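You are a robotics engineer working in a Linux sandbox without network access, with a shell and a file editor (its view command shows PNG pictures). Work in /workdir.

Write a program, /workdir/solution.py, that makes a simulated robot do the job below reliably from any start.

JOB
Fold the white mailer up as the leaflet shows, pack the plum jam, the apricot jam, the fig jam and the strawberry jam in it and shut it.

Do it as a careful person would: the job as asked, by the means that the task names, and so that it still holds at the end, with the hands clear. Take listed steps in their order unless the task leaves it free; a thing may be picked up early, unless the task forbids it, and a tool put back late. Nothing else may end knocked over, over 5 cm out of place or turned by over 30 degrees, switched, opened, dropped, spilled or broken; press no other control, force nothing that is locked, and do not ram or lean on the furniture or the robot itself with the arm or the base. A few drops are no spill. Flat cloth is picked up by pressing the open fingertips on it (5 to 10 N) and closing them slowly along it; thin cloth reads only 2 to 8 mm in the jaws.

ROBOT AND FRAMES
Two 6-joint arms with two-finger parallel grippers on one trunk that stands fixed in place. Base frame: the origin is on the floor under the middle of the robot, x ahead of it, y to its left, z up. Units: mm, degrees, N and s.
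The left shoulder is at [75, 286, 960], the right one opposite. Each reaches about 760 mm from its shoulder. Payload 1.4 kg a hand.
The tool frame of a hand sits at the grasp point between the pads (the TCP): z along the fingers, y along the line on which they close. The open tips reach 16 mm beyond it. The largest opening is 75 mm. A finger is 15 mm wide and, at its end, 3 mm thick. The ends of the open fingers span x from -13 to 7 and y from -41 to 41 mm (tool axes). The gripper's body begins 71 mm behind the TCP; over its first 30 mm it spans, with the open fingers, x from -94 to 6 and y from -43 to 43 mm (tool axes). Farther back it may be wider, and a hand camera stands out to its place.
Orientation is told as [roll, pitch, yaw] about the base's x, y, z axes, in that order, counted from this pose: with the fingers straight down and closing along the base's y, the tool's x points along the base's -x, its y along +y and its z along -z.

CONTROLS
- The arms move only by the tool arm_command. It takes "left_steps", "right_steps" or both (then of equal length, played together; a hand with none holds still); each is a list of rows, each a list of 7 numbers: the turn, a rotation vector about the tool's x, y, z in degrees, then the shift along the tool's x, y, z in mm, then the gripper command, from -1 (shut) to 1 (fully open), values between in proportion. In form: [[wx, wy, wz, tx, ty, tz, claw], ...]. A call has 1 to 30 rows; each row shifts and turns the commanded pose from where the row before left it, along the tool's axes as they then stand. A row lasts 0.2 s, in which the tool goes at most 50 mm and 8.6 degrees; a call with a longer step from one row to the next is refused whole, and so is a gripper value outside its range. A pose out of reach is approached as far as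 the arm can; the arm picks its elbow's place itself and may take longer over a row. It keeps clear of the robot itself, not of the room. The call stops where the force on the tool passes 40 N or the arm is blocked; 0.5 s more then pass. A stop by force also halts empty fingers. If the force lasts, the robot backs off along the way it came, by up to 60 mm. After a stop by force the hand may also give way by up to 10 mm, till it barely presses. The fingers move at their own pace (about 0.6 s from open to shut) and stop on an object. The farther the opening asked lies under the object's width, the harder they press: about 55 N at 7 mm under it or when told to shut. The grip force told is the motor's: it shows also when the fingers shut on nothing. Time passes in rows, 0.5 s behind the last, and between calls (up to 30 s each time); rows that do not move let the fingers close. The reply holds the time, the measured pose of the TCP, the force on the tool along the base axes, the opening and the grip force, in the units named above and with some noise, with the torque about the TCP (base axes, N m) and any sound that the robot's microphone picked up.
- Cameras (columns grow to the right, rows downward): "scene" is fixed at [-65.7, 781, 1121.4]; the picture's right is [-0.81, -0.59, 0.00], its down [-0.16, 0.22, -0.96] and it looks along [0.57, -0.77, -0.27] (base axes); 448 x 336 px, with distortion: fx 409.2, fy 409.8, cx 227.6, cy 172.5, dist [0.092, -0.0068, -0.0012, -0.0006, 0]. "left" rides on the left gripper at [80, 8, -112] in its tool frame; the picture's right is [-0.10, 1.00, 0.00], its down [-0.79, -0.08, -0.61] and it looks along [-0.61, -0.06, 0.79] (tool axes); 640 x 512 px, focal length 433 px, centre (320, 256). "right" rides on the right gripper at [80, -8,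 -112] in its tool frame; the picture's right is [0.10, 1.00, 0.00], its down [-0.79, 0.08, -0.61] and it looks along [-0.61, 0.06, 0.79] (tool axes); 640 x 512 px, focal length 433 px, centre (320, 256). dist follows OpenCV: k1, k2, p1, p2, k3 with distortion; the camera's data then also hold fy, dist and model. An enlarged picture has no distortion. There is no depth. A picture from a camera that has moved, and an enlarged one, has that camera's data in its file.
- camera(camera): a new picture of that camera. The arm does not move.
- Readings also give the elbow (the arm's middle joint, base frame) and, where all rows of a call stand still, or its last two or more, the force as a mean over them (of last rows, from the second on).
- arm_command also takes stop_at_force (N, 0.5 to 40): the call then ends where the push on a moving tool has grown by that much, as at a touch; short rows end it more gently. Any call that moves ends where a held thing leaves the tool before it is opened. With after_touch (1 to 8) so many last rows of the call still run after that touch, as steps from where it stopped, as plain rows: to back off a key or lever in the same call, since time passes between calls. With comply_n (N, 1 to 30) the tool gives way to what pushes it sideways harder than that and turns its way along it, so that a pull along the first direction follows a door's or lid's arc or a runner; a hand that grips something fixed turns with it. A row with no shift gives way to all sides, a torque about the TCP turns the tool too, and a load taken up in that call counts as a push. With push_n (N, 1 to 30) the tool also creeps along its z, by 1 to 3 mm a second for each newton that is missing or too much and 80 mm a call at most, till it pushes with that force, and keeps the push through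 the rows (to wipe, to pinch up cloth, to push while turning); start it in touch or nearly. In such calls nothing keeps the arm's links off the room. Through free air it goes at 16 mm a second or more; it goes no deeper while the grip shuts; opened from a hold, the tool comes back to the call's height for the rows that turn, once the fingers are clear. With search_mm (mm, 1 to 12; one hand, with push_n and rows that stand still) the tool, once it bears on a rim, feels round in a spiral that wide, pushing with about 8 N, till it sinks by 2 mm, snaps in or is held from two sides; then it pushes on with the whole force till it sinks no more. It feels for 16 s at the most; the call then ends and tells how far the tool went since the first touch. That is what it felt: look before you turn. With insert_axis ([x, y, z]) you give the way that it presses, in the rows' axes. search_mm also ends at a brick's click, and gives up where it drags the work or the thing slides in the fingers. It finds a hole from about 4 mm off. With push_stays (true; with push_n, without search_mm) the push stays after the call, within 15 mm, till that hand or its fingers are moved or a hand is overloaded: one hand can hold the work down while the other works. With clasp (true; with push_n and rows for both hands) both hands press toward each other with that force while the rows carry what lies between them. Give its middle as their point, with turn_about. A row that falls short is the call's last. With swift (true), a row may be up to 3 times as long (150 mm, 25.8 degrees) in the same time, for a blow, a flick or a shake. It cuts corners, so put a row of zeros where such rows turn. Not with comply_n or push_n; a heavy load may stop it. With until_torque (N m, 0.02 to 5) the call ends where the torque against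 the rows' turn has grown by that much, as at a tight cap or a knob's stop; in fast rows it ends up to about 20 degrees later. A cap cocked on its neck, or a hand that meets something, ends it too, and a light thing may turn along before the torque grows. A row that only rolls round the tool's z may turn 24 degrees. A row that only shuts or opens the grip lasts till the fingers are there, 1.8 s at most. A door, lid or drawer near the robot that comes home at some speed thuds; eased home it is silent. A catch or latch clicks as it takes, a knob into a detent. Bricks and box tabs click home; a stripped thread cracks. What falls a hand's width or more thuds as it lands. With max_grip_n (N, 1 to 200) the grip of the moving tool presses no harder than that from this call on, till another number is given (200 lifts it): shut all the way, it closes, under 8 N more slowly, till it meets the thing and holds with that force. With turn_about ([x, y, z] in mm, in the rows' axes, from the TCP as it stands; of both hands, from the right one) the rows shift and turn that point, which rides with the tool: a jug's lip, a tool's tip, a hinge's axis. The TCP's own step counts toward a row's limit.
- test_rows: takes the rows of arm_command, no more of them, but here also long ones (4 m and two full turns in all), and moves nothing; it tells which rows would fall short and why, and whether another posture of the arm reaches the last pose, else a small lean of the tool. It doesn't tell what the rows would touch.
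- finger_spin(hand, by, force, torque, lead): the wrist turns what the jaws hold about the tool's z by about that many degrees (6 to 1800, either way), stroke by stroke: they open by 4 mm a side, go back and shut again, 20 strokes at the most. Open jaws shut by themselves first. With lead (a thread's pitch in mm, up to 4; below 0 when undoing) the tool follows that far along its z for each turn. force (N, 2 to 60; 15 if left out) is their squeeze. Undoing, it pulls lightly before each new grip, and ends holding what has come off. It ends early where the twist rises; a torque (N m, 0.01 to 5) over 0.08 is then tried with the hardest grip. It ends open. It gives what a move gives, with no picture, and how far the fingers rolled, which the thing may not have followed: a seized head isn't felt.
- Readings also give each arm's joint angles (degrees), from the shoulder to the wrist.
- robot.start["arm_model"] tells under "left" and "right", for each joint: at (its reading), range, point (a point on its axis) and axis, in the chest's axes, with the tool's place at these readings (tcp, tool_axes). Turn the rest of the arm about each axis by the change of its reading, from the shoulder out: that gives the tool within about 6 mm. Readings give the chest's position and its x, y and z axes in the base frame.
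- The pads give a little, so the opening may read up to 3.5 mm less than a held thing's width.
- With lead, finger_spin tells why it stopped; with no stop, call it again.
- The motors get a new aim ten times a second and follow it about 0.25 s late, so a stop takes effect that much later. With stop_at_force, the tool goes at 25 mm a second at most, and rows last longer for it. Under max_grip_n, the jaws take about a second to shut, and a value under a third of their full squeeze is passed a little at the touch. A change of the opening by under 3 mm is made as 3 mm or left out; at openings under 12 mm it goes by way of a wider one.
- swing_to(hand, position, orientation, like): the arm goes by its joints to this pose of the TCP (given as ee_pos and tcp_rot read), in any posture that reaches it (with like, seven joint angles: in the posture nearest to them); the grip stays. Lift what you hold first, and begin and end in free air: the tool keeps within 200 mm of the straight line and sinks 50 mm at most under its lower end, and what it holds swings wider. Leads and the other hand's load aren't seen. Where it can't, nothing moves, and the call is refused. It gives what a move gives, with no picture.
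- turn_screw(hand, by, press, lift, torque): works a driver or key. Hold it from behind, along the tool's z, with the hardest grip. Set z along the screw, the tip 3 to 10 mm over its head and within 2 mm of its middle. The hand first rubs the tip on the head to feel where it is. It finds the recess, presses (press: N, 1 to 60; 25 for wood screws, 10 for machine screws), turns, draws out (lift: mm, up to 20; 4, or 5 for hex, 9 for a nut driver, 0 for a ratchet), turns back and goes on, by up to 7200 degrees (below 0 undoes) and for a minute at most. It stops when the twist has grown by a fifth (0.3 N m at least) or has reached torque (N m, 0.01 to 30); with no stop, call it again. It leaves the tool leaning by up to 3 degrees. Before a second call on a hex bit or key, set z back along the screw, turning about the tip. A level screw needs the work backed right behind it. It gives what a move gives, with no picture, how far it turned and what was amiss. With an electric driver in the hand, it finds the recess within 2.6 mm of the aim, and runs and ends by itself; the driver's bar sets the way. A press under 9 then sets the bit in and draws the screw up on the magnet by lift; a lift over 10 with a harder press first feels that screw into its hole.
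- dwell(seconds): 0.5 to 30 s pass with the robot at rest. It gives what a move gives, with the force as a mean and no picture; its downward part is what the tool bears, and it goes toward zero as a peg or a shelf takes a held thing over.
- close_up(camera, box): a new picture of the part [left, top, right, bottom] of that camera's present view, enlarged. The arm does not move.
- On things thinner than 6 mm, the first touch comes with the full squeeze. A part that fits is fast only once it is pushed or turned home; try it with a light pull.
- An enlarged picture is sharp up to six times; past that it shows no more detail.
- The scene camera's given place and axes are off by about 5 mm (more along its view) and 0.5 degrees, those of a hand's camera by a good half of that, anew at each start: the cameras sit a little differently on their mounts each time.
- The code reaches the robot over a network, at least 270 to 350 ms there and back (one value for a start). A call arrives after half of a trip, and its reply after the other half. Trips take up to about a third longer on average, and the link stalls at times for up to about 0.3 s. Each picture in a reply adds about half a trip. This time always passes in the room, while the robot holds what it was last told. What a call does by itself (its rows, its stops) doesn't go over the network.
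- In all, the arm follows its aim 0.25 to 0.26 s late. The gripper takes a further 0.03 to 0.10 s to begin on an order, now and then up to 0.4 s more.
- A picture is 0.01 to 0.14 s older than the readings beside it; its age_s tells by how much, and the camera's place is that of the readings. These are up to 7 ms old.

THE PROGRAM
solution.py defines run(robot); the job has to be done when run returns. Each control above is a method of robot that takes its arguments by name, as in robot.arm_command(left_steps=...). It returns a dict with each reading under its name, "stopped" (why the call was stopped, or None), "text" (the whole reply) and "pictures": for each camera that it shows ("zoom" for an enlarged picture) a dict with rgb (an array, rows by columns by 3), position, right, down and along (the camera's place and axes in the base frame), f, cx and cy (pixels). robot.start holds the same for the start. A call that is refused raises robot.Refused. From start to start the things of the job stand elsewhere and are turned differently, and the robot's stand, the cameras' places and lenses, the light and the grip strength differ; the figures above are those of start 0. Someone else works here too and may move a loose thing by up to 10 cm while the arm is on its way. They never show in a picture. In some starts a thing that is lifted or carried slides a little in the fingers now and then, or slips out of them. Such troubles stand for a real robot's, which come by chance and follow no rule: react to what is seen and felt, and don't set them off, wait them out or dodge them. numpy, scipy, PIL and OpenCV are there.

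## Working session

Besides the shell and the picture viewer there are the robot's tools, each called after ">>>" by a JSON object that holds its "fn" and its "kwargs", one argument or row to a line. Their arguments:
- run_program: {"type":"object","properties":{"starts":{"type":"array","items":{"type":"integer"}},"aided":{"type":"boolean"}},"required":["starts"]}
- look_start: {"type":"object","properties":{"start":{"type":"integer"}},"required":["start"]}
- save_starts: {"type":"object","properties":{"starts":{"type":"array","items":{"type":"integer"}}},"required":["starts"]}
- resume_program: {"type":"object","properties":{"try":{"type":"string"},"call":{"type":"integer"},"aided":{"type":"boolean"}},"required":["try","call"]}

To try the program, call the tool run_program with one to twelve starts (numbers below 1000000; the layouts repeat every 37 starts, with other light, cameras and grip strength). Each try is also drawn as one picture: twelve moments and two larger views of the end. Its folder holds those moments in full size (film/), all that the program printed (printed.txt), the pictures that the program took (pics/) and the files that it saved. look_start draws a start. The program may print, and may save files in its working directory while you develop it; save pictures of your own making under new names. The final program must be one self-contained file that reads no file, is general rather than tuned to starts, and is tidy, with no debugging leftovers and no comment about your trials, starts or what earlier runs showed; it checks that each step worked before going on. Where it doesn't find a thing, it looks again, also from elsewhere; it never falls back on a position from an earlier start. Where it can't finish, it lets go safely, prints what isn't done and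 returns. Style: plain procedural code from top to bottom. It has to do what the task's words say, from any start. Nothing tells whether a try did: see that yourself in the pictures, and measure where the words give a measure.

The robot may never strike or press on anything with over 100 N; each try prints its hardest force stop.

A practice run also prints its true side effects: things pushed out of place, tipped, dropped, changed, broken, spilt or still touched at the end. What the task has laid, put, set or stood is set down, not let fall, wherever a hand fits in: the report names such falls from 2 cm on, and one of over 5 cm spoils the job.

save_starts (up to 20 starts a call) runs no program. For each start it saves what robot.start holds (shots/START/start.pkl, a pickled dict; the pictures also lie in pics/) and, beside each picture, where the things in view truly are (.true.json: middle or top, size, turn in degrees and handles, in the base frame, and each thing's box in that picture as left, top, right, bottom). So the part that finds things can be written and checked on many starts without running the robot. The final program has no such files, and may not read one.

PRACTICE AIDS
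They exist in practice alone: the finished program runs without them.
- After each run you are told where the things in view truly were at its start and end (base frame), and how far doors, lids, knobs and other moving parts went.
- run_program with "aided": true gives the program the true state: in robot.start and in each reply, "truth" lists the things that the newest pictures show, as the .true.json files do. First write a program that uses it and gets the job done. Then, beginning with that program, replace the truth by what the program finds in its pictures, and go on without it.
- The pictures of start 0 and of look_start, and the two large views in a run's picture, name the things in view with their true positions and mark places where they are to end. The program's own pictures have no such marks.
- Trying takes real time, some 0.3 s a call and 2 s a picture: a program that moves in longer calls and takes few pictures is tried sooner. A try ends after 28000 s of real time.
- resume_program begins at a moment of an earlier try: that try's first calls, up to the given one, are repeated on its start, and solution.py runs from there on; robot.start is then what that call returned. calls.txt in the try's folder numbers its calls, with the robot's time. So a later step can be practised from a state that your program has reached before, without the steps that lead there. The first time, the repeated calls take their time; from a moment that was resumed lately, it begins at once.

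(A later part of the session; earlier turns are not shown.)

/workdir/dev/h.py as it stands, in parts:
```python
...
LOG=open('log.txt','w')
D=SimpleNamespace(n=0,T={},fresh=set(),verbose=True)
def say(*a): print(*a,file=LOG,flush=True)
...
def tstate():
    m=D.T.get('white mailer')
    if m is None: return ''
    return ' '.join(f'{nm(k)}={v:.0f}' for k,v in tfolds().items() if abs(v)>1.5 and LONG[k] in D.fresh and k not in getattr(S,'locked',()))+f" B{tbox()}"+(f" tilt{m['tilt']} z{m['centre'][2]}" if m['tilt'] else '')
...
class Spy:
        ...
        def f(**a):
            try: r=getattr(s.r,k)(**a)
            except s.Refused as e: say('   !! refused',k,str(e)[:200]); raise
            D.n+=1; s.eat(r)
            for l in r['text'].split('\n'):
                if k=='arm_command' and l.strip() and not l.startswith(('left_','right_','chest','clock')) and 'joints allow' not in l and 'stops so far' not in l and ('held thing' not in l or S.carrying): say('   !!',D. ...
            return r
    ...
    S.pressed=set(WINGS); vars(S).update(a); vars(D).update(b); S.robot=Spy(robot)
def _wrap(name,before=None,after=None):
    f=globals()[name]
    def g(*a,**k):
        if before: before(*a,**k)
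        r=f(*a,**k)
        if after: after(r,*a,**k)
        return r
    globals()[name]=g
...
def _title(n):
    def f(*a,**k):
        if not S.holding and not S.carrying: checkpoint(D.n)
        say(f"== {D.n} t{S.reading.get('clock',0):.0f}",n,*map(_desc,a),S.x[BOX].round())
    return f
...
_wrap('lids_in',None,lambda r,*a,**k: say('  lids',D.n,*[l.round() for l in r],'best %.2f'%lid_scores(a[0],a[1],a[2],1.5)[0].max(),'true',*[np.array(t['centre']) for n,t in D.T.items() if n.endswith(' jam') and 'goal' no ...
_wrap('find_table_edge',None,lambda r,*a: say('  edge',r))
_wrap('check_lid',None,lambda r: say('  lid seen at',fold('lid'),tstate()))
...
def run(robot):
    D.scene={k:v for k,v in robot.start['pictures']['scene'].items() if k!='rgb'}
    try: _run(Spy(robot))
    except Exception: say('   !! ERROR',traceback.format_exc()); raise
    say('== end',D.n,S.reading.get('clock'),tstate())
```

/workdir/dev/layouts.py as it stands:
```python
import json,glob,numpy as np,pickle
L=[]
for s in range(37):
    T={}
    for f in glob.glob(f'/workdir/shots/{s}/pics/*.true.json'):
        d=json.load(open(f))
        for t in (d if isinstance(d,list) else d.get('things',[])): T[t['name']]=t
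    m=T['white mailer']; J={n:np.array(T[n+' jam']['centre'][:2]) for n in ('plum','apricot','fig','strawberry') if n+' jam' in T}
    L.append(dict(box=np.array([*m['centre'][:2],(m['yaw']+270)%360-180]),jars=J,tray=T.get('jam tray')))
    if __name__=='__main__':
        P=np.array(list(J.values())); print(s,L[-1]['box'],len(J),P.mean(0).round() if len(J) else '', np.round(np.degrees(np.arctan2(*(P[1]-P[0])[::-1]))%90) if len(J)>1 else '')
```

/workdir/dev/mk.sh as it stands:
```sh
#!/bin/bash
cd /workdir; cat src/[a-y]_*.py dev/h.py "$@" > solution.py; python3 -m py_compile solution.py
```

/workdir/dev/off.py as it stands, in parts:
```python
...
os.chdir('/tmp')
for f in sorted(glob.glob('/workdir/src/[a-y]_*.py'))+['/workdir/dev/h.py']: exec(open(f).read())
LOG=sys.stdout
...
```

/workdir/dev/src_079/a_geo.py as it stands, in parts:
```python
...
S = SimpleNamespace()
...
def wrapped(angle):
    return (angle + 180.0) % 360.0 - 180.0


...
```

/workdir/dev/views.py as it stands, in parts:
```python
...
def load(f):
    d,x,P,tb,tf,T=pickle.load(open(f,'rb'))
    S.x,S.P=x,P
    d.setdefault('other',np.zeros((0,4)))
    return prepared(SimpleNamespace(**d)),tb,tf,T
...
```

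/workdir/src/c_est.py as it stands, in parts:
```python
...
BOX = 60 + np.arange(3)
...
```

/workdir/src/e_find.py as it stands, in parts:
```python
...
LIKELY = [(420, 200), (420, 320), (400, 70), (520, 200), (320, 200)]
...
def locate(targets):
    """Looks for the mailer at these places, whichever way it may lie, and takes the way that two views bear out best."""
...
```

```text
truly, at the end (base frame, mm): white mailer middle [462.0, 110.0, 771.0], turned -72.0 degrees; plum jam middle [559.0, -268.0, 799.0], turned 15.0 degrees; white mailer inside top [466.0, 112.0, 773.0], turned -72.0 degrees; apricot jam middle [639.0, -263.0, 799.0], turned -9.0 degrees; fig jam middle [635.0, -183.0, 799.0], turned 15.0 degrees; strawberry jam middle [555.0, -188.0, 799.0], turned -9.0 degrees; white mailer left front ear middle [344.0, 187.0, 771.0], turned to -0.0 degrees (shut 90.0, open 0.0); white mailer front wall middle [378.0, 82.0, 771.0], turned to 0.0 degrees (shut 90.0, open 0.0); white mailer left outer wall middle [424.0, 224.0, 771.0], turned to -0.0 degrees (shut 90.0, open 0.0); white mailer left wall top middle [413.0, 257.0, 771.0], turned to 0.0 degrees (shut 90.0, open 0.0); white mailer left inner wall middle [402.0, 290.0, 771.0], turned to 0.0 degrees (shut 90.0, open 0.0); white mailer right front ear middle [414.0, -22.0, 771.0], turned to -0.0 degrees (shut 90.0, open 0.0); white mailer left back ear middle [511.0, 243.0, 771.0], turned to 0.0 degrees (shut 90.0, open 0.0); white mailer back wall middle [547.0, 139.0, 771.0], turned to -0.0 degrees (shut 90.0, open 0.0); white mailer right outer wall middle [500.0, -4.0, 771.0], turned to -0.0 degrees (shut 90.0, open 0.0); white mailer right wall top middle [512.0, -37.0, 771.0], turned to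 0.0 degrees (shut 90.0, open 0.0)
truly, parts that move: white mailer front wall turns from 90 (shut) to 0 (open) degrees: 0 at the start, 0 to 0 on the way, 0 at the end; white mailer left front ear turns from 90 (shut) to 0 (open) degrees: -0 at the start, -0 to -0 on the way, -0 at the end; white mailer right front ear turns from 90 (shut) to 0 (open) degrees: -0 at the start, -0 to -0 on the way, -0 at the end; white mailer left outer wall turns from 90 (shut) to 0 (open) degrees: -0 at the start, -0 to -0 on the way, -0 at the end; white mailer left wall top turns from 90 (shut) to 0 (open) degrees: 0 at the start, 0 to 0 on the way, 0 at the end; white mailer left inner wall turns from 90 (shut) to 0 (open) degrees: 0 at the start, 0 to 0 on the way, 0 at the end; white mailer right outer wall turns from 90 (shut) to 0 (open) degrees: -0 at the start, -0 to -0 on the way, -0 at the end; white mailer back wall turns from 90 (shut) to 0 (open) degrees: -0 at the start, -0 to -0 on the way, -0 at the end
Traceback (most recent call last):
  File "solution.py", line 2020, in run
    try: _run(Spy(robot))
         ~~~~^^^^^^^^^^^^
  File "solution.py", line 1925, in run
    steps[0][0]()
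    ~~~~~~~~~~~^^
  File "solution.py", line 1911, in look_round
    locate(LIKELY)
    ~~~~~~^^^^^^^^
  File "solution.py", line 972, in locate
    if fit_view(views[0], 170, 20) > 0.5 and all(fit_view(view, 40, 8) > 0.5 for view in views[1:]):
       ~~~~~~~~^^^^^^^^^^^^^^^^^^^
  File "solution.py", line 1988, in g
    if after: after(r,*a,**k)
              ~~~~~^^^^^^^^^^
  File "solution.py", line 2003, in <lambda>
    _wrap('fit_view',None,lambda r,*a,**k: D.shares.append(round(float(r),2)))
                                           ^^^^^^^^
AttributeError: 'types.SimpleNamespace' object has no attribute 'shares'

start 40: the program crashed; ended at 12 s after 7 calls; force stops 0; side effects: none; picture: runs/080_start40/film.png
truly, at the start (base frame, mm): white mailer middle [463.0, 234.0, 771.0], turned -116.0 degrees; plum jam middle [458.0, -146.0, 799.0], turned -77.0 degrees; white mailer inside top [466.0, 232.0, 773.0], turned -116.0 degrees; apricot jam middle [459.0, -226.0, 799.0], turned -101.0 degrees; fig jam middle [539.0, -225.0, 799.0], turned -77.0 degrees; strawberry jam middle [538.0, -145.0, 799.0], turned -101.0 degrees; white mailer right front ear middle [335.0, 173.0, 771.0], turned to -0.0 degrees (shut 90.0, open 0.0); white mailer right wall top middle [394.0, 95.0, 771.0], turned to 0.0 degrees (shut 90.0, open 0.0); white mailer right inner wall middle [379.0, 64.0, 771.0], turned to 0.0 degrees (shut 90.0, open 0.0); white mailer right outer wall middle [410.0, 126.0, 771.0], turned to -0.0 degrees (shut 90.0, open 0.0); white mailer front wall middle [383.0, 273.0, 771.0], turned to 0.0 degrees (shut 90.0, open 0.0); white mailer right back ear middle [493.0, 96.0, 771.0], turned to 0.0 degrees (shut 90.0, open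 0.0); white mailer back wall middle [543.0, 194.0, 771.0], turned to -0.0 degrees (shut 90.0, open 0.0); white mailer left front ear middle [433.0, 371.0, 771.0], turned to -0.0 degrees (shut 90.0, open 0.0); white mailer right lid wing middle [577.0, 65.0, 771.0], turned to 0.0 degrees (shut 90.0, open 0.0); white mailer left outer wall middle [516.0, 341.0, 771.0], turned to -0.0 degrees (shut 90.0, open 0.0)
truly, at the end (base frame, mm): white mailer middle [463.0, 234.0, 771.0], turned -116.0 degrees; plum jam middle [458.0, -146.0, 799.0], turned -77.0 degrees; white mailer inside top [466.0, 232.0, 773.0], turned -116.0 degrees; apricot jam middle [459.0, -226.0, 799.0], turned -101.0 degrees; fig jam middle [539.0, -225.0, 799.0], turned -77.0 degrees; strawberry jam middle [538.0, -145.0, 799.0], turned -101.0 degrees; white mailer right front ear middle [335.0, 173.0, 771.0], turned to -0.0 degrees (shut 90.0, open 0.0); white mailer right outer wall middle [410.0, 126.0, 771.0], turned to -0.0 degrees (shut 90.0, open 0.0); white mailer right wall top middle [394.0, 95.0, 771.0], turned to 0.0 degrees (shut 90.0, open 0.0); white mailer right inner wall middle [379.0, 64.0, 771.0], turned to 0.0 degrees (shut 90.0, open 0.0); white mailer front wall middle [383.0, 273.0, 771.0], turned to 0.0 degrees (shut 90.0, open 0.0); white mailer right back ear middle [493.0, 96.0, 771.0], turned to 0.0 degrees (shut 90.0, open 0.0); white mailer back wall middle [543.0, 194.0, 771.0], turned to -0.0 degrees (shut 90.0, open 0.0); white mailer left front ear middle [433.0, 371.0, 771.0], turned to -0.0 degrees (shut 90.0, open 0.0); white mailer left outer wall middle [516.0, 341.0, 771.0], turned to -0.0 degrees (shut 90.0, open 0.0); white mailer right lid wing middle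 [577.0, 65.0, 771.0], turned to 0.0 degrees (shut 90.0, open 0.0)
truly, parts that move: white mailer right front ear turns from 90 (shut) to 0 (open) degrees: -0 at the start, -0 to -0 on the way, -0 at the end; white mailer right wall top turns from 90 (shut) to 0 (open) degrees: 0 at the start, 0 to 0 on the way, 0 at the end; white mailer right inner wall turns from 90 (shut) to 0 (open) degrees: 0 at the start, 0 to 0 on the way, 0 at the end; white mailer right outer wall turns from 90 (shut) to 0 (open) degrees: -0 at the start, -0 to -0 on the way, -0 at the end; white mailer front wall turns from 90 (shut) to 0 (open) degrees: 0 at the start, 0 to 0 on the way, 0 at the end; white mailer right back ear turns from 90 (shut) to 0 (open) degrees: 0 at the start, 0 to 0 on the way, 0 at the end; white mailer back wall turns from 90 (shut) to 0 (open) degrees: -0 at the start, -0 to -0 on the way, -0 at the end; white mailer left front ear turns from 90 (shut) to 0 (open) degrees: -0 at the start, -0 to -0 on the way, -0 at the end
Traceback (most recent call last):
  File "solution.py", line 2020, in run
    try: _run(Spy(robot))
         ~~~~^^^^^^^^^^^^
  File "solution.py", line 1925, in run
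    steps[0][0]()
    ~~~~~~~~~~~^^
  File "solution.py", line 1911, in look_round
    locate(LIKELY)
    ~~~~~~^^^^^^^^
  File "solution.py", line 972, in locate
    if fit_view(views[0], 170, 20) > 0.5 and all(fit_view(view, 40, 8) > 0.5 for view in views[1:]):
       ~~~~~~~~^^^^^^^^^^^^^^^^^^^
  File "solution.py", line 1988, in g
    if after: after(r,*a,**k)
              ~~~~~^^^^^^^^^^
  File "solution.py", line 2003, in <lambda>
    _wrap('fit_view',None,lambda r,*a,**k: D.shares.append(round(float(r),2)))
                                           ^^^^^^^^
AttributeError: 'types.SimpleNamespace' object has no attribute 'shares'

start 55: the program crashed; ended at 14 s after 7 calls; force stops 0; side effects: none; picture: runs/080_start55/film.png
truly, at the start (base frame, mm): white mailer middle [278.0, 58.0, 771.0], turned -83.0 degrees; plum jam middle [507.0, -273.0, 799.0], turned 159.0 degrees; white mailer inside top [282.0, 59.0, 773.0], turned -83.0 degrees; apricot jam middle [439.0, -230.0, 799.0], turned 135.0 degrees; fig jam middle [396.0, -297.0, 799.0], turned 159.0 degrees; strawberry jam middle [463.0, -340.0, 799.0], turned 135.0 degrees; white mailer right outer wall middle [292.0, -61.0, 771.0], turned to -0.0 degrees (shut 90.0, open 0.0); white mailer front wall middle [190.0, 48.0, 771.0], turned to -0.0 degrees (shut 90.0, open 0.0); white mailer right front ear middle [204.0, -61.0, 771.0], turned to -0.0 degrees (shut 90.0, open 0.0); white mailer back wall middle [367.0, 68.0, 771.0], turned to -0.0 degrees (shut 90.0, open 0.0); white mailer right wall top middle [296.0, -96.0, 771.0], turned to 0.0 degrees (shut 90.0, open 0.0); white mailer right back ear middle [378.0, -41.0, 771.0], turned to 0.0 degrees (shut 90.0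, open 0.0); white mailer right inner wall middle [300.0, -130.0, 771.0], turned to 0.0 degrees (shut 90.0, open 0.0); white mailer left outer wall middle [265.0, 178.0, 771.0], turned to -0.0 degrees (shut 90.0, open 0.0); white mailer left front ear middle [179.0, 158.0, 771.0], turned to -0.0 degrees (shut 90.0, open 0.0); jam tray middle [451.0, -285.0, 776.0], turned 147.0 degrees
truly, at the end (base frame, mm): white mailer middle [278.0, 58.0, 771.0], turned -83.0 degrees; plum jam middle [507.0, -273.0, 799.0], turned 159.0 degrees; white mailer inside top [282.0, 59.0, 773.0], turned -83.0 degrees; apricot jam middle [439.0, -230.0, 799.0], turned 135.0 degrees; fig jam middle [396.0, -297.0, 799.0], turned 159.0 degrees; strawberry jam middle [463.0, -340.0, 799.0], turned 135.0 degrees; white mailer left back ear middle [353.0, 178.0, 771.0], turned to 0.0 degrees (shut 90.0, open 0.0); white mailer left outer wall middle [265.0, 178.0, 771.0], turned to -0.0 degrees (shut 90.0, open 0.0); white mailer left wall top middle [261.0, 212.0, 771.0], turned to 0.0 degrees (shut 90.0, open 0.0); white mailer back wall middle [367.0, 68.0, 771.0], turned to -0.0 degrees (shut 90.0, open 0.0); white mailer left inner wall middle [257.0, 246.0, 771.0], turned to 0.0 degrees (shut 90.0, open 0.0); white mailer left lid wing middle [443.0, 178.0, 771.0], turned to 0.0 degrees (shut 90.0, open 0.0); white mailer lid middle [454.0, 78.0, 771.0], turned to -0.0 degrees (shut 90.0, open 0.0); white mailer left front ear middle [179.0, 158.0, 771.0], turned to -0.0 degrees (shut 90.0, open 0.0); white mailer front wall middle [190.0, 48.0, 771.0], turned to -0.0 degrees (shut 90.0, open 0.0); white mailer right back ear middle [378.0, -41.0, 771.0], turned to 0.0 degrees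 (shut 90.0, open 0.0)
truly, parts that move: white mailer right outer wall turns from 90 (shut) to 0 (open) degrees: -0 at the start, -0 to -0 on the way, -0 at the end; white mailer front wall turns from 90 (shut) to 0 (open) degrees: -0 at the start, -0 to -0 on the way, -0 at the end; white mailer right front ear turns from 90 (shut) to 0 (open) degrees: -0 at the start, -0 to -0 on the way, -0 at the end; white mailer back wall turns from 90 (shut) to 0 (open) degrees: -0 at the start, -0 to -0 on the way, -0 at the end; white mailer right wall top turns from 90 (shut) to 0 (open) degrees: 0 at the start, 0 to 0 on the way, 0 at the end; white mailer right back ear turns from 90 (shut) to 0 (open) degrees: 0 at the start, 0 to 0 on the way, 0 at the end; white mailer right inner wall turns from 90 (shut) to 0 (open) degrees: 0 at the start, 0 to 0 on the way, 0 at the end; white mailer left outer wall turns from 90 (shut) to 0 (open) degrees: -0 at the start, -0 to -0 on the way, -0 at the end
Traceback (most recent call last):
  File "solution.py", line 2020, in run
    try: _run(Spy(robot))
         ~~~~^^^^^^^^^^^^
  File "solution.py", line 1925, in run
    steps[0][0]()
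    ~~~~~~~~~~~^^
  File "solution.py", line 1911, in look_round
    locate(LIKELY)
    ~~~~~~^^^^^^^^
  File "solution.py", line 972, in locate
    if fit_view(views[0], 170, 20) > 0.5 and all(fit_view(view, 40, 8) > 0.5 for view in views[1:]):
       ~~~~~~~~^^^^^^^^^^^^^^^^^^^
  File "solution.py", line 1988, in g
    if after: after(r,*a,**k)
              ~~~~~^^^^^^^^^^
  File "solution.py", line 2003, in <lambda>
    _wrap('fit_view',None,lambda r,*a,**k: D.shares.append(round(float(r),2)))
                                           ^^^^^^^^
AttributeError: 'types.SimpleNamespace' object has no attribute 'shares'
```

```bash
cd /workdir && python3 - <<'E'
s=open('dev/h.py').read()
s=s.replace("D=SimpleNamespace(n=0,","D=SimpleNamespace(shares=[],n=0,")
s=s.replace("""        if before: before(*a,**k)
        r=f(*a,**k)
        if after: after(r,*a,**k)
""","""        if before: _safe(before,*a,**k)
        r=f(*a,**k)
        if after: _safe(after,r,*a,**k)
""").replace("def _wrap(","""def _safe(f,/,*a,**k):
    try: f(*a,**k)
    except Exception: say('   ?? harness',traceback.format_exc()[-300:])
def _wrap(""")
s=s.replace("*map(_desc,a),S.x[BOX].round())","*map(_desc,[*a,*k.values()]),S.x[BOX].round())")
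s=s.replace("_wrap('find_table_edge',","_wrap('table_edge_in',None,lambda r,v: say('  edge in',D.n,v.hand[0],r))\n_wrap('locate',None,lambda r,*a: say('  located',D.n,S.x[BOX],tstate()))\n_wrap('find_table_edge',")
s=s.replace("except Exception: say('   !! ERROR',traceback.format_exc()); raise","except Exception: say('   !! ERROR',traceback.format_exc())")
open('dev/h.py','w').write(s)
E
cat > dev/t5.py <<'E'
import sys,time
runs=sys.argv[1:]; sys.argv=sys.argv[:1]
exec(open('/workdir/dev/views.py').read().split("if __name__")[0])
np.set_printoptions(precision=0,suppress=True,linewidth=200)
park=lambda h:None
_fv=fit_view; _su=support
for d in runs:
    V=[load(f) for f in sorted(glob.glob(d+'/v*.pkl'))[:2]]; o=[]
    views_of=lambda *a:[v[0] for v in V]
    def fit_view(*a):
        r=_fv(*a); 
        if r>.5: o.append(f'{r:.2f}')
        return r
    def support(x,v):
        r=_su(x,v); o.append(f'<{r:.0f}@{wrapped(x[BOX[2]]):.0f}>'); return r
    t=time.time()
    try: locate(LIKELY[:1]); print(d[-2:],len(V),S.x[BOX]-V[0][1],f'{time.time()-t:.0f}s',*o)
    except Unfinished: print(d[-2:],'FAILED',*o)
E
R=(runs/080_*); (python3 dev/t5.py ${R[@]:0:6} & python3 dev/t5.py ${R[@]:6:6}; wait) | cut -c1-170
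```

```text
38 2 [ 1. -0. -1.] 12s 0.92 0.93 <105@-1> <97@-1> 0.75 0.65 <49@180> <37@180> 0.75 0.65 <49@180> <37@180>
40 2 [-17.  -4.  -2.] 15s 0.95 0.90 <141@-28> <125@-28> 0.69 0.66 <73@151> <68@151> 0.95 0.90 <141@-28> <125@-28>
42 2 [-9. -6.  1.] 13s 0.98 0.93 <141@3> <142@3> 0.81 0.69 <75@-178> <72@-178> 0.81 0.69 <76@-178> <72@-178>
46 2 [-24.  -5.   1.] 14s 0.90 0.79 <92@17> <59@17> 0.90 0.79 <92@17> <59@17> 0.69
49 2 [ 4.  1. -2.] 14s 1.00 0.96 <124@-14> <106@-14> 0.85 0.81 <67@165> <55@165> 1.00 0.96 <124@-14> <106@-14>
55 2 [-6.  2. -4.] 15s 0.98 0.97 <95@3> <87@3> 0.99 0.97 <95@3> <87@3> 0.71 0.81 <38@-177> <33@-177> 0.71 0.81 <38@-177> <33@-177>
56 2 [-5. -2. -1.] 11s 1.00 0.89 <80@70> <123@70> 1.00 0.89 <80@70> <123@70>
63 2 [-16.   2.  -1.] 13s 0.90 0.97 <118@75> <97@75> 0.91 0.97 <118@75> <97@75> 0.62 0.72 <38@-105> <44@-105>
69 2 [ 1. -2. -1.] 16s 0.94 0.88 <140@17> <125@17> 0.93 0.88 <140@17> <125@17> 0.71 0.72 <71@-163> <72@-163>
81 2 [ 5. -7. -3.] 15s 1.00 0.95 <123@-24> <140@-24> 0.85 0.73 <68@156> <60@156> 1.00 0.95 <123@-24> <140@-24>
90 2 [-5. -1. -0.] 15s 0.87 0.83 <129@12> <112@12> 0.87 0.84 <129@12> <112@12> 0.69 0.64 <66@-168> <56@-168> 0.69 0.65 <65@-168> <56@-168>
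95 2 [14.  2. -0.] 15s 0.87 0.94 <124@141> <150@141> 0.87 0.94 <124@141> <150@141> 0.59 0.58 <49@-39> <54@-39>
```

```bash
cd /workdir && dev/mk.sh && python3 dev/dry.py 35
```

```text
35 e286 f731 t929 cpu10 >350,195,12 >360,185,62 >390,160,22 >375,195,0 >400,100,52 lid:10
```

>>> {"fn": "run_program", "kwargs": {
  "starts": [56,95,63,38,42,49,90,81,46,55],
  "aided": true
}}

```text
start 56: the program ran to its end; ended at 1453 s after 531 calls; force stops 1, the hardest at 41 N; side effects: none; picture: runs/081_start56/film.png
truly, at the start (base frame, mm): white mailer middle [395.0, 258.0, 771.0], turned -19.0 degrees; plum jam middle [496.0, -205.0, 799.0], turned 95.0 degrees; white mailer inside top [397.0, 262.0, 773.0], turned -19.0 degrees; apricot jam middle [506.0, -126.0, 799.0], turned 71.0 degrees; fig jam middle [426.0, -115.0, 799.0], turned 95.0 degrees; strawberry jam middle [416.0, -195.0, 799.0], turned 71.0 degrees; white mailer left front ear middle [262.0, 212.0, 771.0], turned to -0.0 degrees (shut 90.0, open 0.0); white mailer front wall middle [366.0, 175.0, 771.0], turned to 0.0 degrees (shut 90.0, open 0.0); white mailer left outer wall middle [282.0, 298.0, 771.0], turned to -0.0 degrees (shut 90.0, open 0.0); white mailer left wall top middle [249.0, 310.0, 771.0], turned to -0.0 degrees (shut 90.0, open 0.0); white mailer right front ear middle [470.0, 139.0, 771.0], turned to -0.0 degrees (shut 90.0, open 0.0); white mailer left inner wall middle [217.0, 321.0, 771.0], turned to -0.0 degrees (shut 90.0, open 0.0); white mailer right outer wall middle [509.0, 218.0, 771.0], turned to -0.0 degrees (shut 90.0, open 0.0); white mailer left back ear middle [320.0, 378.0, 771.0], turned to 0.0 degrees (shut 90.0, open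 0.0); white mailer back wall middle [425.0, 342.0, 771.0], turned to -0.0 degrees (shut 90.0, open 0.0); white mailer right wall top middle [541.0, 207.0, 771.0], turned to 0.0 degrees (shut 90.0, open 0.0)
truly, at the end (base frame, mm): white mailer middle [392.0, 4.0, 771.0], turned -32.0 degrees; white mailer lid middle [405.0, 25.0, 879.0], turned to 37.5 degrees (shut 90.0, open 0.0); white mailer left lid wing middle [329.0, 51.0, 866.0], turned to 88.6 degrees (shut 90.0, open 0.0); white mailer tuck flap middle [373.0, -25.0, 913.0], turned to 75.1 degrees (shut 90.0, open 0.0); white mailer left wall top middle [320.0, 50.0, 835.0], turned to 80.7 degrees (shut 90.0, open 0.0); white mailer left back ear middle [337.0, 77.0, 802.0], turned to 89.5 degrees (shut 90.0, open 0.0); white mailer back wall middle [423.0, 53.0, 803.0], turned to 89.4 degrees (shut 90.0, open 0.0); white mailer left inner wall middle [323.0, 48.0, 805.0], turned to 98.6 degrees (shut 90.0, open 0.0); white mailer right lid wing middle [459.0, -31.0, 866.0], turned to 93.8 degrees (shut 90.0, open 0.0); white mailer left outer wall middle [317.0, 52.0, 803.0], turned to 89.6 degrees (shut 90.0, open 0.0); white mailer right wall top middle [464.0, -41.0, 835.0], turned to 83.9 degrees (shut 90.0, open 0.0); white mailer front wall middle [361.0, -44.0, 803.0], turned to 90.7 degrees (shut 90.0, open 0.0); white mailer right outer wall middle [467.0, -43.0, 803.0], turned to 89.6 degrees (shut 90.0, open 0.0); jam tray middle [459.0, -191.0, 776.0], turned 90.0 degrees
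truly, parts that move: white mailer left front ear turns from 90 (shut) to 0 (open) degrees: -0 at the start, -58.7 to 168.7 on the way, 89.5 at the end; white mailer front wall turns from 90 (shut) to 0 (open) degrees: 0 at the start, 0 to 157.6 on the way, 90.7 at the end; white mailer left outer wall turns from 90 (shut) to 0 (open) degrees: -0 at the start, -1.7 to 90.1 on the way, 89.6 at the end; white mailer left wall top turns from 90 (shut) to 0 (open) degrees: -0 at the start, -1.2 to 93.9 on the way, 80.7 at the end; white mailer right front ear turns from 90 (shut) to 0 (open) degrees: -0 at the start, -58.7 to 167 on the way, 89.5 at the end; white mailer left inner wall turns from 90 (shut) to 0 (open) degrees: -0 at the start, -0 to 110.6 on the way, 98.6 at the end; white mailer right outer wall turns from 90 (shut) to 0 (open) degrees: -0 at the start, -0.1 to 90.4 on the way, 89.6 at the end; white mailer left back ear turns from 90 (shut) to 0 (open) degrees: 0 at the start, -70.8 to 167.5 on the way, 89.5 at the end
Stopped because the lid does not stay shut. Not done: shutting the lid.

start 95: the program ran to its end; ended at 1586 s after 594 calls; force stops 1, the hardest at 40 N; side effects: none; picture: runs/081_start95/film.png
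truly, at the start (base frame, mm): white mailer middle [525.0, 167.0, 771.0], turned 51.0 degrees; plum jam middle [485.0, -204.0, 799.0], turned 89.0 degrees; white mailer inside top [522.0, 169.0, 773.0], turned 51.0 degrees; apricot jam middle [503.0, -126.0, 799.0], turned 65.0 degrees; fig jam middle [425.0, -108.0, 799.0], turned 89.0 degrees; strawberry jam middle [407.0, -186.0, 799.0], turned 65.0 degrees; white mailer left back ear middle [387.0, 137.0, 771.0], turned to 0.0 degrees (shut 90.0, open 0.0); white mailer left lid wing middle [324.0, 202.0, 771.0], turned to 0.0 degrees (shut 90.0, open 0.0); white mailer left inner wall middle [404.0, 21.0, 771.0], turned to 0.0 degrees (shut 90.0, open 0.0); white mailer left wall top middle [426.0, 47.0, 771.0], turned to 0.0 degrees (shut 90.0, open 0.0); white mailer left outer wall middle [448.0, 74.0, 771.0], turned to -0.0 degrees (shut 90.0, open 0.0); white mailer lid middle [389.0, 279.0, 771.0], turned to -0.0 degrees (shut 90.0, open 0.0); white mailer back wall middle [456.0, 223.0, 771.0], turned to -0.0 degrees (shut 90.0, open 0.0); white mailer left front ear middle [522.0, 26.0, 771.0], turned to -0.0 degrees (shut 90.0, open 0.0); white mailer tuck flap middle [324.0, 332.0, 771.0], turned to 0.0 degrees (shut 90.0, open 0.0); jam tray middle [455.0, -156.0, 776.0], turned 77.0 degrees
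truly, at the end (base frame, mm): white mailer middle [405.0, -12.0, 771.0], turned -30.0 degrees; white mailer lid middle [417.0, 8.0, 879.0], turned to 38.6 degrees (shut 90.0, open 0.0); white mailer left lid wing middle [340.0, 31.0, 865.0], turned to 88.6 degrees (shut 90.0, open 0.0); white mailer tuck flap middle [386.0, -45.0, 919.0], turned to 59.6 degrees (shut 90.0, open 0.0); white mailer left wall top middle [331.0, 30.0, 835.0], turned to 88.5 degrees (shut 90.0, open 0.0); white mailer left back ear middle [348.0, 58.0, 802.0], turned to 89.5 degrees (shut 90.0, open 0.0); white mailer back wall middle [434.0, 38.0, 803.0], turned to 89.3 degrees (shut 90.0, open 0.0); white mailer left inner wall middle [335.0, 28.0, 804.0], turned to 90.9 degrees (shut 90.0, open 0.0); white mailer left outer wall middle [328.0, 32.0, 803.0], turned to 89.6 degrees (shut 90.0, open 0.0); white mailer right lid wing middle [473.0, -46.0, 865.0], turned to 93.9 degrees (shut 90.0, open 0.0); white mailer right wall top middle [479.0, -55.0, 836.0], turned to 73.6 degrees (shut 90.0, open 0.0); white mailer front wall middle [376.0, -62.0, 803.0], turned to 90.7 degrees (shut 90.0, open 0.0); white mailer right outer wall middle [482.0, -57.0, 803.0], turned to 89.8 degrees (shut 90.0, open 0.0); jam tray middle [437.0, -198.0, 776.0], turned 82.0 degrees
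truly, parts that move: white mailer left back ear turns from 90 (shut) to 0 (open) degrees: 0 at the start, -71.9 to 172 on the way, 89.5 at the end; white mailer left lid wing turns from 90 (shut) to 0 (open) degrees: 0 at the start, 0 to 165.3 on the way, 88.6 at the end; white mailer left inner wall turns from 90 (shut) to 0 (open) degrees: 0 at the start, 0 to 110.9 on the way, 90.9 at the end; white mailer left wall top turns from 90 (shut) to 0 (open) degrees: 0 at the start, -1.3 to 98.3 on the way, 88.5 at the end; white mailer left outer wall turns from 90 (shut) to 0 (open) degrees: -0 at the start, -0.6 to 90 on the way, 89.6 at the end; white mailer lid turns from 90 (shut) to 0 (open) degrees: -0 at the start, -126.9 to 87.1 on the way, 38.6 at the end; white mailer back wall turns from 90 (shut) to 0 (open) degrees: -0 at the start, -0.1 to 160.9 on the way, 89.3 at the end; white mailer left front ear turns from 90 (shut) to 0 (open) degrees: -0 at the start, -56.6 to 169.7 on the way, 89.5 at the end
Stopped because the lid does not stay shut. Not done: shutting the lid.

start 63: the program ran to its end; ended at 1327 s after 488 calls; force stops 0; side effects: none; picture: runs/081_start63/film.png
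truly, at the start (base frame, mm): white mailer middle [390.0, 75.0, 771.0], turned -14.0 degrees; plum jam middle [416.0, -317.0, 799.0], turned -14.0 degrees; white mailer inside top [391.0, 79.0, 773.0], turned -14.0 degrees; apricot jam middle [488.0, -352.0, 799.0], turned -38.0 degrees; fig jam middle [523.0, -280.0, 799.0], turned -14.0 degrees; strawberry jam middle [451.0, -245.0, 799.0], turned -38.0 degrees; white mailer left front ear middle [262.0, 17.0, 771.0], turned to -0.0 degrees (shut 90.0, open 0.0); white mailer left outer wall middle [274.0, 104.0, 771.0], turned to -0.0 degrees (shut 90.0, open 0.0); white mailer left wall top middle [240.0, 113.0, 771.0], turned to -0.0 degrees (shut 90.0, open 0.0); white mailer left inner wall middle [207.0, 121.0, 771.0], turned to -0.0 degrees (shut 90.0, open 0.0); white mailer front wall middle [369.0, -11.0, 771.0], turned to 0.0 degrees (shut 90.0, open 0.0); white mailer left back ear middle [305.0, 187.0, 771.0], turned to 0.0 degrees (shut 90.0, open 0.0); white mailer back wall middle [412.0, 162.0, 771.0], turned to -0.0 degrees (shut 90.0, open 0.0); white mailer right front ear middle [476.0, -37.0, 771.0], turned to -0.0 degrees (shut 90.0, open 0.0); jam tray middle [469.0, -298.0, 776.0], turned -26.0 degrees; white mailer right outer wall middle [507.0, 46.0, 771.0], turned to -0.0 degrees (shut 90.0, open 0.0)
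truly, at the end (base frame, mm): white mailer left wall top middle [347.0, 91.0, 835.0], turned to 82.2 degrees (shut 90.0, open 0.0); white mailer left lid wing middle [353.0, 86.0, 810.0], turned to 89.0 degrees (shut 90.0, open 0.0); white mailer lid middle [406.0, 29.0, 833.0], turned to 90.3 degrees (shut 90.0, open 0.0); white mailer left back ear middle [370.0, 113.0, 801.0], turned to 89.5 degrees (shut 90.0, open 0.0); white mailer left inner wall middle [349.0, 88.0, 804.0], turned to 97.1 degrees (shut 90.0, open 0.0); white mailer left outer wall middle [345.0, 94.0, 803.0], turned to 89.6 degrees (shut 90.0, open 0.0); white mailer back wall middle [447.0, 68.0, 803.0], turned to 91.1 degrees (shut 90.0, open 0.0); white mailer tuck flap middle [365.0, -8.0, 804.0], turned to 89.4 degrees (shut 90.0, open 0.0); white mailer front wall middle [363.0, -10.0, 803.0], turned to 89.3 degrees (shut 90.0, open 0.0); white mailer right wall top middle [464.0, -33.0, 835.0], turned to 85.2 degrees (shut 90.0, open 0.0); white mailer right inner wall middle [461.0, -30.0, 804.0], turned to 94.1 degrees (shut 90.0, open 0.0); white mailer right outer wall middle [466.0, -35.0, 803.0], turned to 89.6 degrees (shut 90.0, open 0.0); jam tray middle [469.0, -298.0, 776.0], turned -26.0 degrees; mailer leaflet middle [803.0, 43.0, 903.0], turned -102.0 degrees
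truly, parts that move: white mailer left front ear turns from 90 (shut) to 0 (open) degrees: -0 at the start, -45.8 to 163.9 on the way, 89.5 at the end; white mailer left outer wall turns from 90 (shut) to 0 (open) degrees: -0 at the start, -0.3 to 89.7 on the way, 89.6 at the end; white mailer left wall top turns from 90 (shut) to 0 (open) degrees: -0 at the start, -2.1 to 98.1 on the way, 82.2 at the end; white mailer left inner wall turns from 90 (shut) to 0 (open) degrees: -0 at the start, -0 to 100.5 on the way, 97.1 at the end; white mailer front wall turns from 90 (shut) to 0 (open) degrees: 0 at the start, 0 to 153.8 on the way, 89.3 at the end; white mailer left back ear turns from 90 (shut) to 0 (open) degrees: 0 at the start, -71.5 to 169.6 on the way, 89.5 at the end; white mailer back wall turns from 90 (shut) to 0 (open) degrees: -0 at the start, -0.1 to 160.7 on the way, 91.1 at the end; white mailer right front ear turns from 90 (shut) to 0 (open) degrees: -0 at the start, -45.8 to 167 on the way, 89.5 at the end

start 38: the program ran to its end; ended at 1377 s after 500 calls; force stops 0; side effects: none; picture: runs/081_start38/film.png
truly, at the start (base frame, mm): white mailer middle [315.0, 119.0, 771.0], turned -90.0 degrees; plum jam middle [465.0, -314.0, 799.0], turned -174.0 degrees; white mailer inside top [319.0, 119.0, 773.0], turned -90.0 degrees; apricot jam middle [386.0, -305.0, 799.0], turned 162.0 degrees; fig jam middle [377.0, -385.0, 799.0], turned -174.0 degrees; strawberry jam middle [457.0, -393.0, 799.0], turned 162.0 degrees; white mailer right outer wall middle [315.0, -1.0, 771.0], turned to -0.0 degrees (shut 90.0, open 0.0); white mailer right front ear middle [227.0, 9.0, 771.0], turned to -0.0 degrees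 (shut 90.0, open 0.0); white mailer right wall top middle [315.0, -35.0, 771.0], turned to -0.0 degrees (shut 90.0, open 0.0); white mailer right inner wall middle [315.0, -70.0, 771.0], turned to 0.0 degrees (shut 90.0, open 0.0); white mailer right back ear middle [402.0, 9.0, 771.0], turned to -0.0 degrees (shut 90.0, open 0.0); white mailer front wall middle [226.0, 119.0, 771.0], turned to 0.0 degrees (shut 90.0, open 0.0); white mailer back wall middle [404.0, 119.0, 771.0], turned to -0.0 degrees (shut 90.0, open 0.0); white mailer right lid wing middle [492.0, 19.0, 771.0], turned to 0.0 degrees (shut 90.0, open 0.0); white mailer left front ear middle [227.0, 230.0, 771.0], turned to -0.0 degrees (shut 90.0, open 0.0); white mailer left outer wall middle [315.0, 239.0, 771.0], turned to -0.0 degrees (shut 90.0, open 0.0)
truly, at the end (base frame, mm): white mailer middle [352.0, -1.0, 771.0], turned -35.0 degrees; white mailer lid middle [364.0, 17.0, 878.0], turned to 38.7 degrees (shut 90.0, open 0.0); white mailer left lid wing middle [290.0, 46.0, 864.0], turned to 88.1 degrees (shut 90.0, open 0.0); white mailer tuck flap middle [328.0, -34.0, 919.0], turned to 55.1 degrees (shut 90.0, open 0.0); white mailer left wall top middle [281.0, 48.0, 835.0], turned to 87.9 degrees (shut 90.0, open 0.0); white mailer left back ear middle [300.0, 74.0, 802.0], turned to 89.5 degrees (shut 90.0, open 0.0); white mailer back wall middle [384.0, 46.0, 803.0], turned to 90.2 degrees (shut 90.0, open 0.0); white mailer left outer wall middle [279.0, 49.0, 803.0], turned to 89.6 degrees (shut 90.0, open 0.0); white mailer right lid wing middle [417.0, -42.0, 864.0], turned to 89.6 degrees (shut 90.0, open 0.0); white mailer right wall top middle [422.0, -49.0, 835.0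], turned to 82.0 degrees (shut 90.0, open 0.0); white mailer front wall middle [319.0, -48.0, 803.0], turned to 90.7 degrees (shut 90.0, open 0.0); white mailer right outer wall middle [424.0, -51.0, 803.0], turned to 89.6 degrees (shut 90.0, open 0.0); jam tray middle [421.0, -349.0, 776.0], turned 174.0 degrees; mailer leaflet middle [740.0, 47.0, 903.0], turned -98.0 degrees
truly, parts that move: white mailer right outer wall turns from 90 (shut) to 0 (open) degrees: -0 at the start, -0.1 to 90.4 on the way, 89.6 at the end; white mailer right front ear turns from 90 (shut) to 0 (open) degrees: -0 at the start, -45.5 to 168.1 on the way, 89.5 at the end; white mailer right wall top turns from 90 (shut) to 0 (open) degrees: -0 at the start, -1.4 to 89.1 on the way, 82 at the end; white mailer right inner wall turns from 90 (shut) to 0 (open) degrees: 0 at the start, 0 to 128.7 on the way, 97.1 at the end; white mailer right back ear turns from 90 (shut) to 0 (open) degrees: -0 at the start, -76.5 to 172 on the way, 89.5 at the end; white mailer front wall turns from 90 (shut) to 0 (open) degrees: 0 at the start, 0 to 153.9 on the way, 90.7 at the end; white mailer back wall turns from 90 (shut) to 0 (open) degrees: -0 at the start, -0.1 to 160.8 on the way, 90.2 at the end; white mailer right lid wing turns from 90 (shut) to 0 (open) degrees: 0 at the start, 0 to 165.4 on the way, 89.6 at the end
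Stopped because the lid does not stay shut. Not done: shutting the lid.

start 42: the program ran to its end; ended at 1331 s after 501 calls; force stops 4, the hardest at 45 N; side effects: jam tray was pushed out of place; picture: runs/081_start42/film.png
truly, at the start (base frame, mm): white mailer middle [453.0, 264.0, 771.0], turned -88.0 degrees; plum jam middle [400.0, -58.0, 799.0], turned -105.0 degrees; white mailer inside top [457.0, 264.0, 773.0], turned -88.0 degrees; apricot jam middle [364.0, -130.0, 799.0], turned -129.0 degrees; fig jam middle [436.0, -166.0, 799.0], turned -105.0 degrees; strawberry jam middle [472.0, -94.0, 799.0], turned -129.0 degrees; white mailer right front ear middle [370.0, 150.0, 771.0], turned to -0.0 degrees (shut 90.0, open 0.0); white mailer front wall middle [364.0, 260.0, 771.0], turned to 0.0 degrees (shut 90.0, open 0.0); white mailer right outer wall middle [458.0, 144.0, 771.0], turned to -0.0 degrees (shut 90.0, open 0.0); white mailer right wall top middle [459.0, 109.0, 771.0], turned to 0.0 degrees (shut 90.0, open 0.0); white mailer right inner wall middle [461.0, 75.0, 771.0], turned to 0.0 degrees (shut 90.0, open 0.0); white mailer left front ear middle [361.0, 370.0, 771.0], turned to -0.0 degrees (shut 90.0, open 0.0); white mailer right back ear middle [545.0, 157.0, 771.0], turned to -0.0 degrees (shut 90.0, open 0.0); white mailer left outer wall middle [448.0, 384.0, 771.0], turned to -0.0 degrees (shut 90.0, open 0.0); white mailer back wall middle [542.0, 267.0, 771.0], turned to -0.0 degrees (shut 90.0, open 0.0); white mailer left wall top middle [447.0, 418.0, 771.0], turned to 0.0 degrees (shut 90.0, open 0.0)
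truly, at the end (base frame, mm): white mailer middle [357.0, -23.0, 771.0], turned -39.0 degrees; fig jam middle [322.0, -11.0, 796.0], turned -75.0 degrees; strawberry jam middle [352.0, 23.0, 796.0], turned -106.0 degrees; white mailer left lid wing middle [308.0, 51.0, 886.0], turned to 70.4 degrees (shut 90.0, open 0.0); white mailer left wall top middle [291.0, 31.0, 834.0], turned to 94.9 degrees (shut 90.0, open 0.0); white mailer lid middle [387.0, 15.0, 890.0], turned to 9.7 degrees (shut 90.0, open 0.0); white mailer tuck flap middle [364.0, -14.0, 944.0], turned to 81.8 degrees (shut 90.0, open 0.0); white mailer left outer wall middle [289.0, 33.0, 803.0], turned to 89.6 degrees (shut 90.0, open 0.0); white mailer left inner wall middle [294.0, 29.0, 803.0], turned to 85.2 degrees (shut 90.0, open 0.0); white mailer back wall middle [393.0, 22.0, 803.0], turned to 90.0 degrees (shut 90.0, open 0.0); white mailer front wall middle [321.0, -67.0, 803.0], turned to 89.6 degrees (shut 90.0, open 0.0); white mailer right wall top middle [423.0, -76.0, 835.0], turned to 81.9 degrees (shut 90.0, open 0.0); white mailer right outer wall middle [426.0, -79.0, 803.0], turned to 89.6 degrees (shut 90.0, open 0.0); jam tray middle [377.0, -215.0, 776.0], turned -106.0 degrees
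truly, parts that move: white mailer right front ear turns from 90 (shut) to 0 (open) degrees: -0 at the start, -56.7 to 166 on the way, 89.5 at the end; white mailer front wall turns from 90 (shut) to 0 (open) degrees: 0 at the start, 0 to 156.9 on the way, 89.6 at the end; white mailer right outer wall turns from 90 (shut) to 0 (open) degrees: -0 at the start, -0.1 to 90.4 on the way, 89.6 at the end; white mailer right wall top turns from 90 (shut) to 0 (open) degrees: 0 at the start, -0.1 to 86.6 on the way, 81.9 at the end; white mailer right inner wall turns from 90 (shut) to 0 (open) degrees: 0 at the start, 0 to 128.6 on the way, 95.8 at the end; white mailer left front ear turns from 90 (shut) to 0 (open) degrees: -0 at the start, -56.7 to 171.1 on the way, 89.5 at the end; white mailer right back ear turns from 90 (shut) to 0 (open) degrees: -0 at the start, -77.3 to 172 on the way, 89.5 at the end; white mailer left outer wall turns from 90 (shut) to 0 (open) degrees: -0 at the start, -0.5 to 90 on the way, 89.6 at the end
Stopped because the lid does not stay shut. Not done: shutting the lid.

start 49: the program ran to its end; ended at 1461 s after 519 calls; force stops 0; side effects: none; picture: runs/081_start49/film.png
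truly, at the start (base frame, mm): white mailer middle [330.0, 122.0, 771.0], turned -102.0 degrees; plum jam middle [461.0, -255.0, 799.0], turned -137.0 degrees; white mailer inside top [334.0, 121.0, 773.0], turned -102.0 degrees; apricot jam middle [392.0, -297.0, 799.0], turned -161.0 degrees; fig jam middle [434.0, -365.0, 799.0], turned -137.0 degrees; strawberry jam middle [502.0, -324.0, 799.0], turned -161.0 degrees; white mailer right outer wall middle [304.0, 5.0, 771.0], turned to -0.0 degrees (shut 90.0, open 0.0); white mailer right wall top middle [297.0, -29.0, 771.0], turned to 0.0 degrees (shut 90.0, open 0.0); white mailer right front ear middle [221.0, 33.0, 771.0], turned to -0.0 degrees (shut 90.0, open 0.0); white mailer right inner wall middle [290.0, -63.0, 771.0], turned to 0.0 degrees (shut 90.0, open 0.0); white mailer right back ear middle [392.0, -5.0, 771.0], turned to 0.0 degrees (shut 90.0, open 0.0); white mailer front wall middle [244.0, 141.0, 771.0], turned to 0.0 degrees (shut 90.0, open 0.0); white mailer back wall middle [417.0, 103.0, 771.0], turned to -0.0 degrees (shut 90.0, open 0.0); white mailer right lid wing middle [482.0, -14.0, 771.0], turned to 0.0 degrees (shut 90.0, open 0.0); white mailer lid middle [503.0, 84.0, 771.0], turned to 0.0 degrees (shut 90.0, open 0.0); white mailer left front ear middle [268.0, 249.0, 771.0], turned to -0.0 degrees (shut 90.0, open 0.0)
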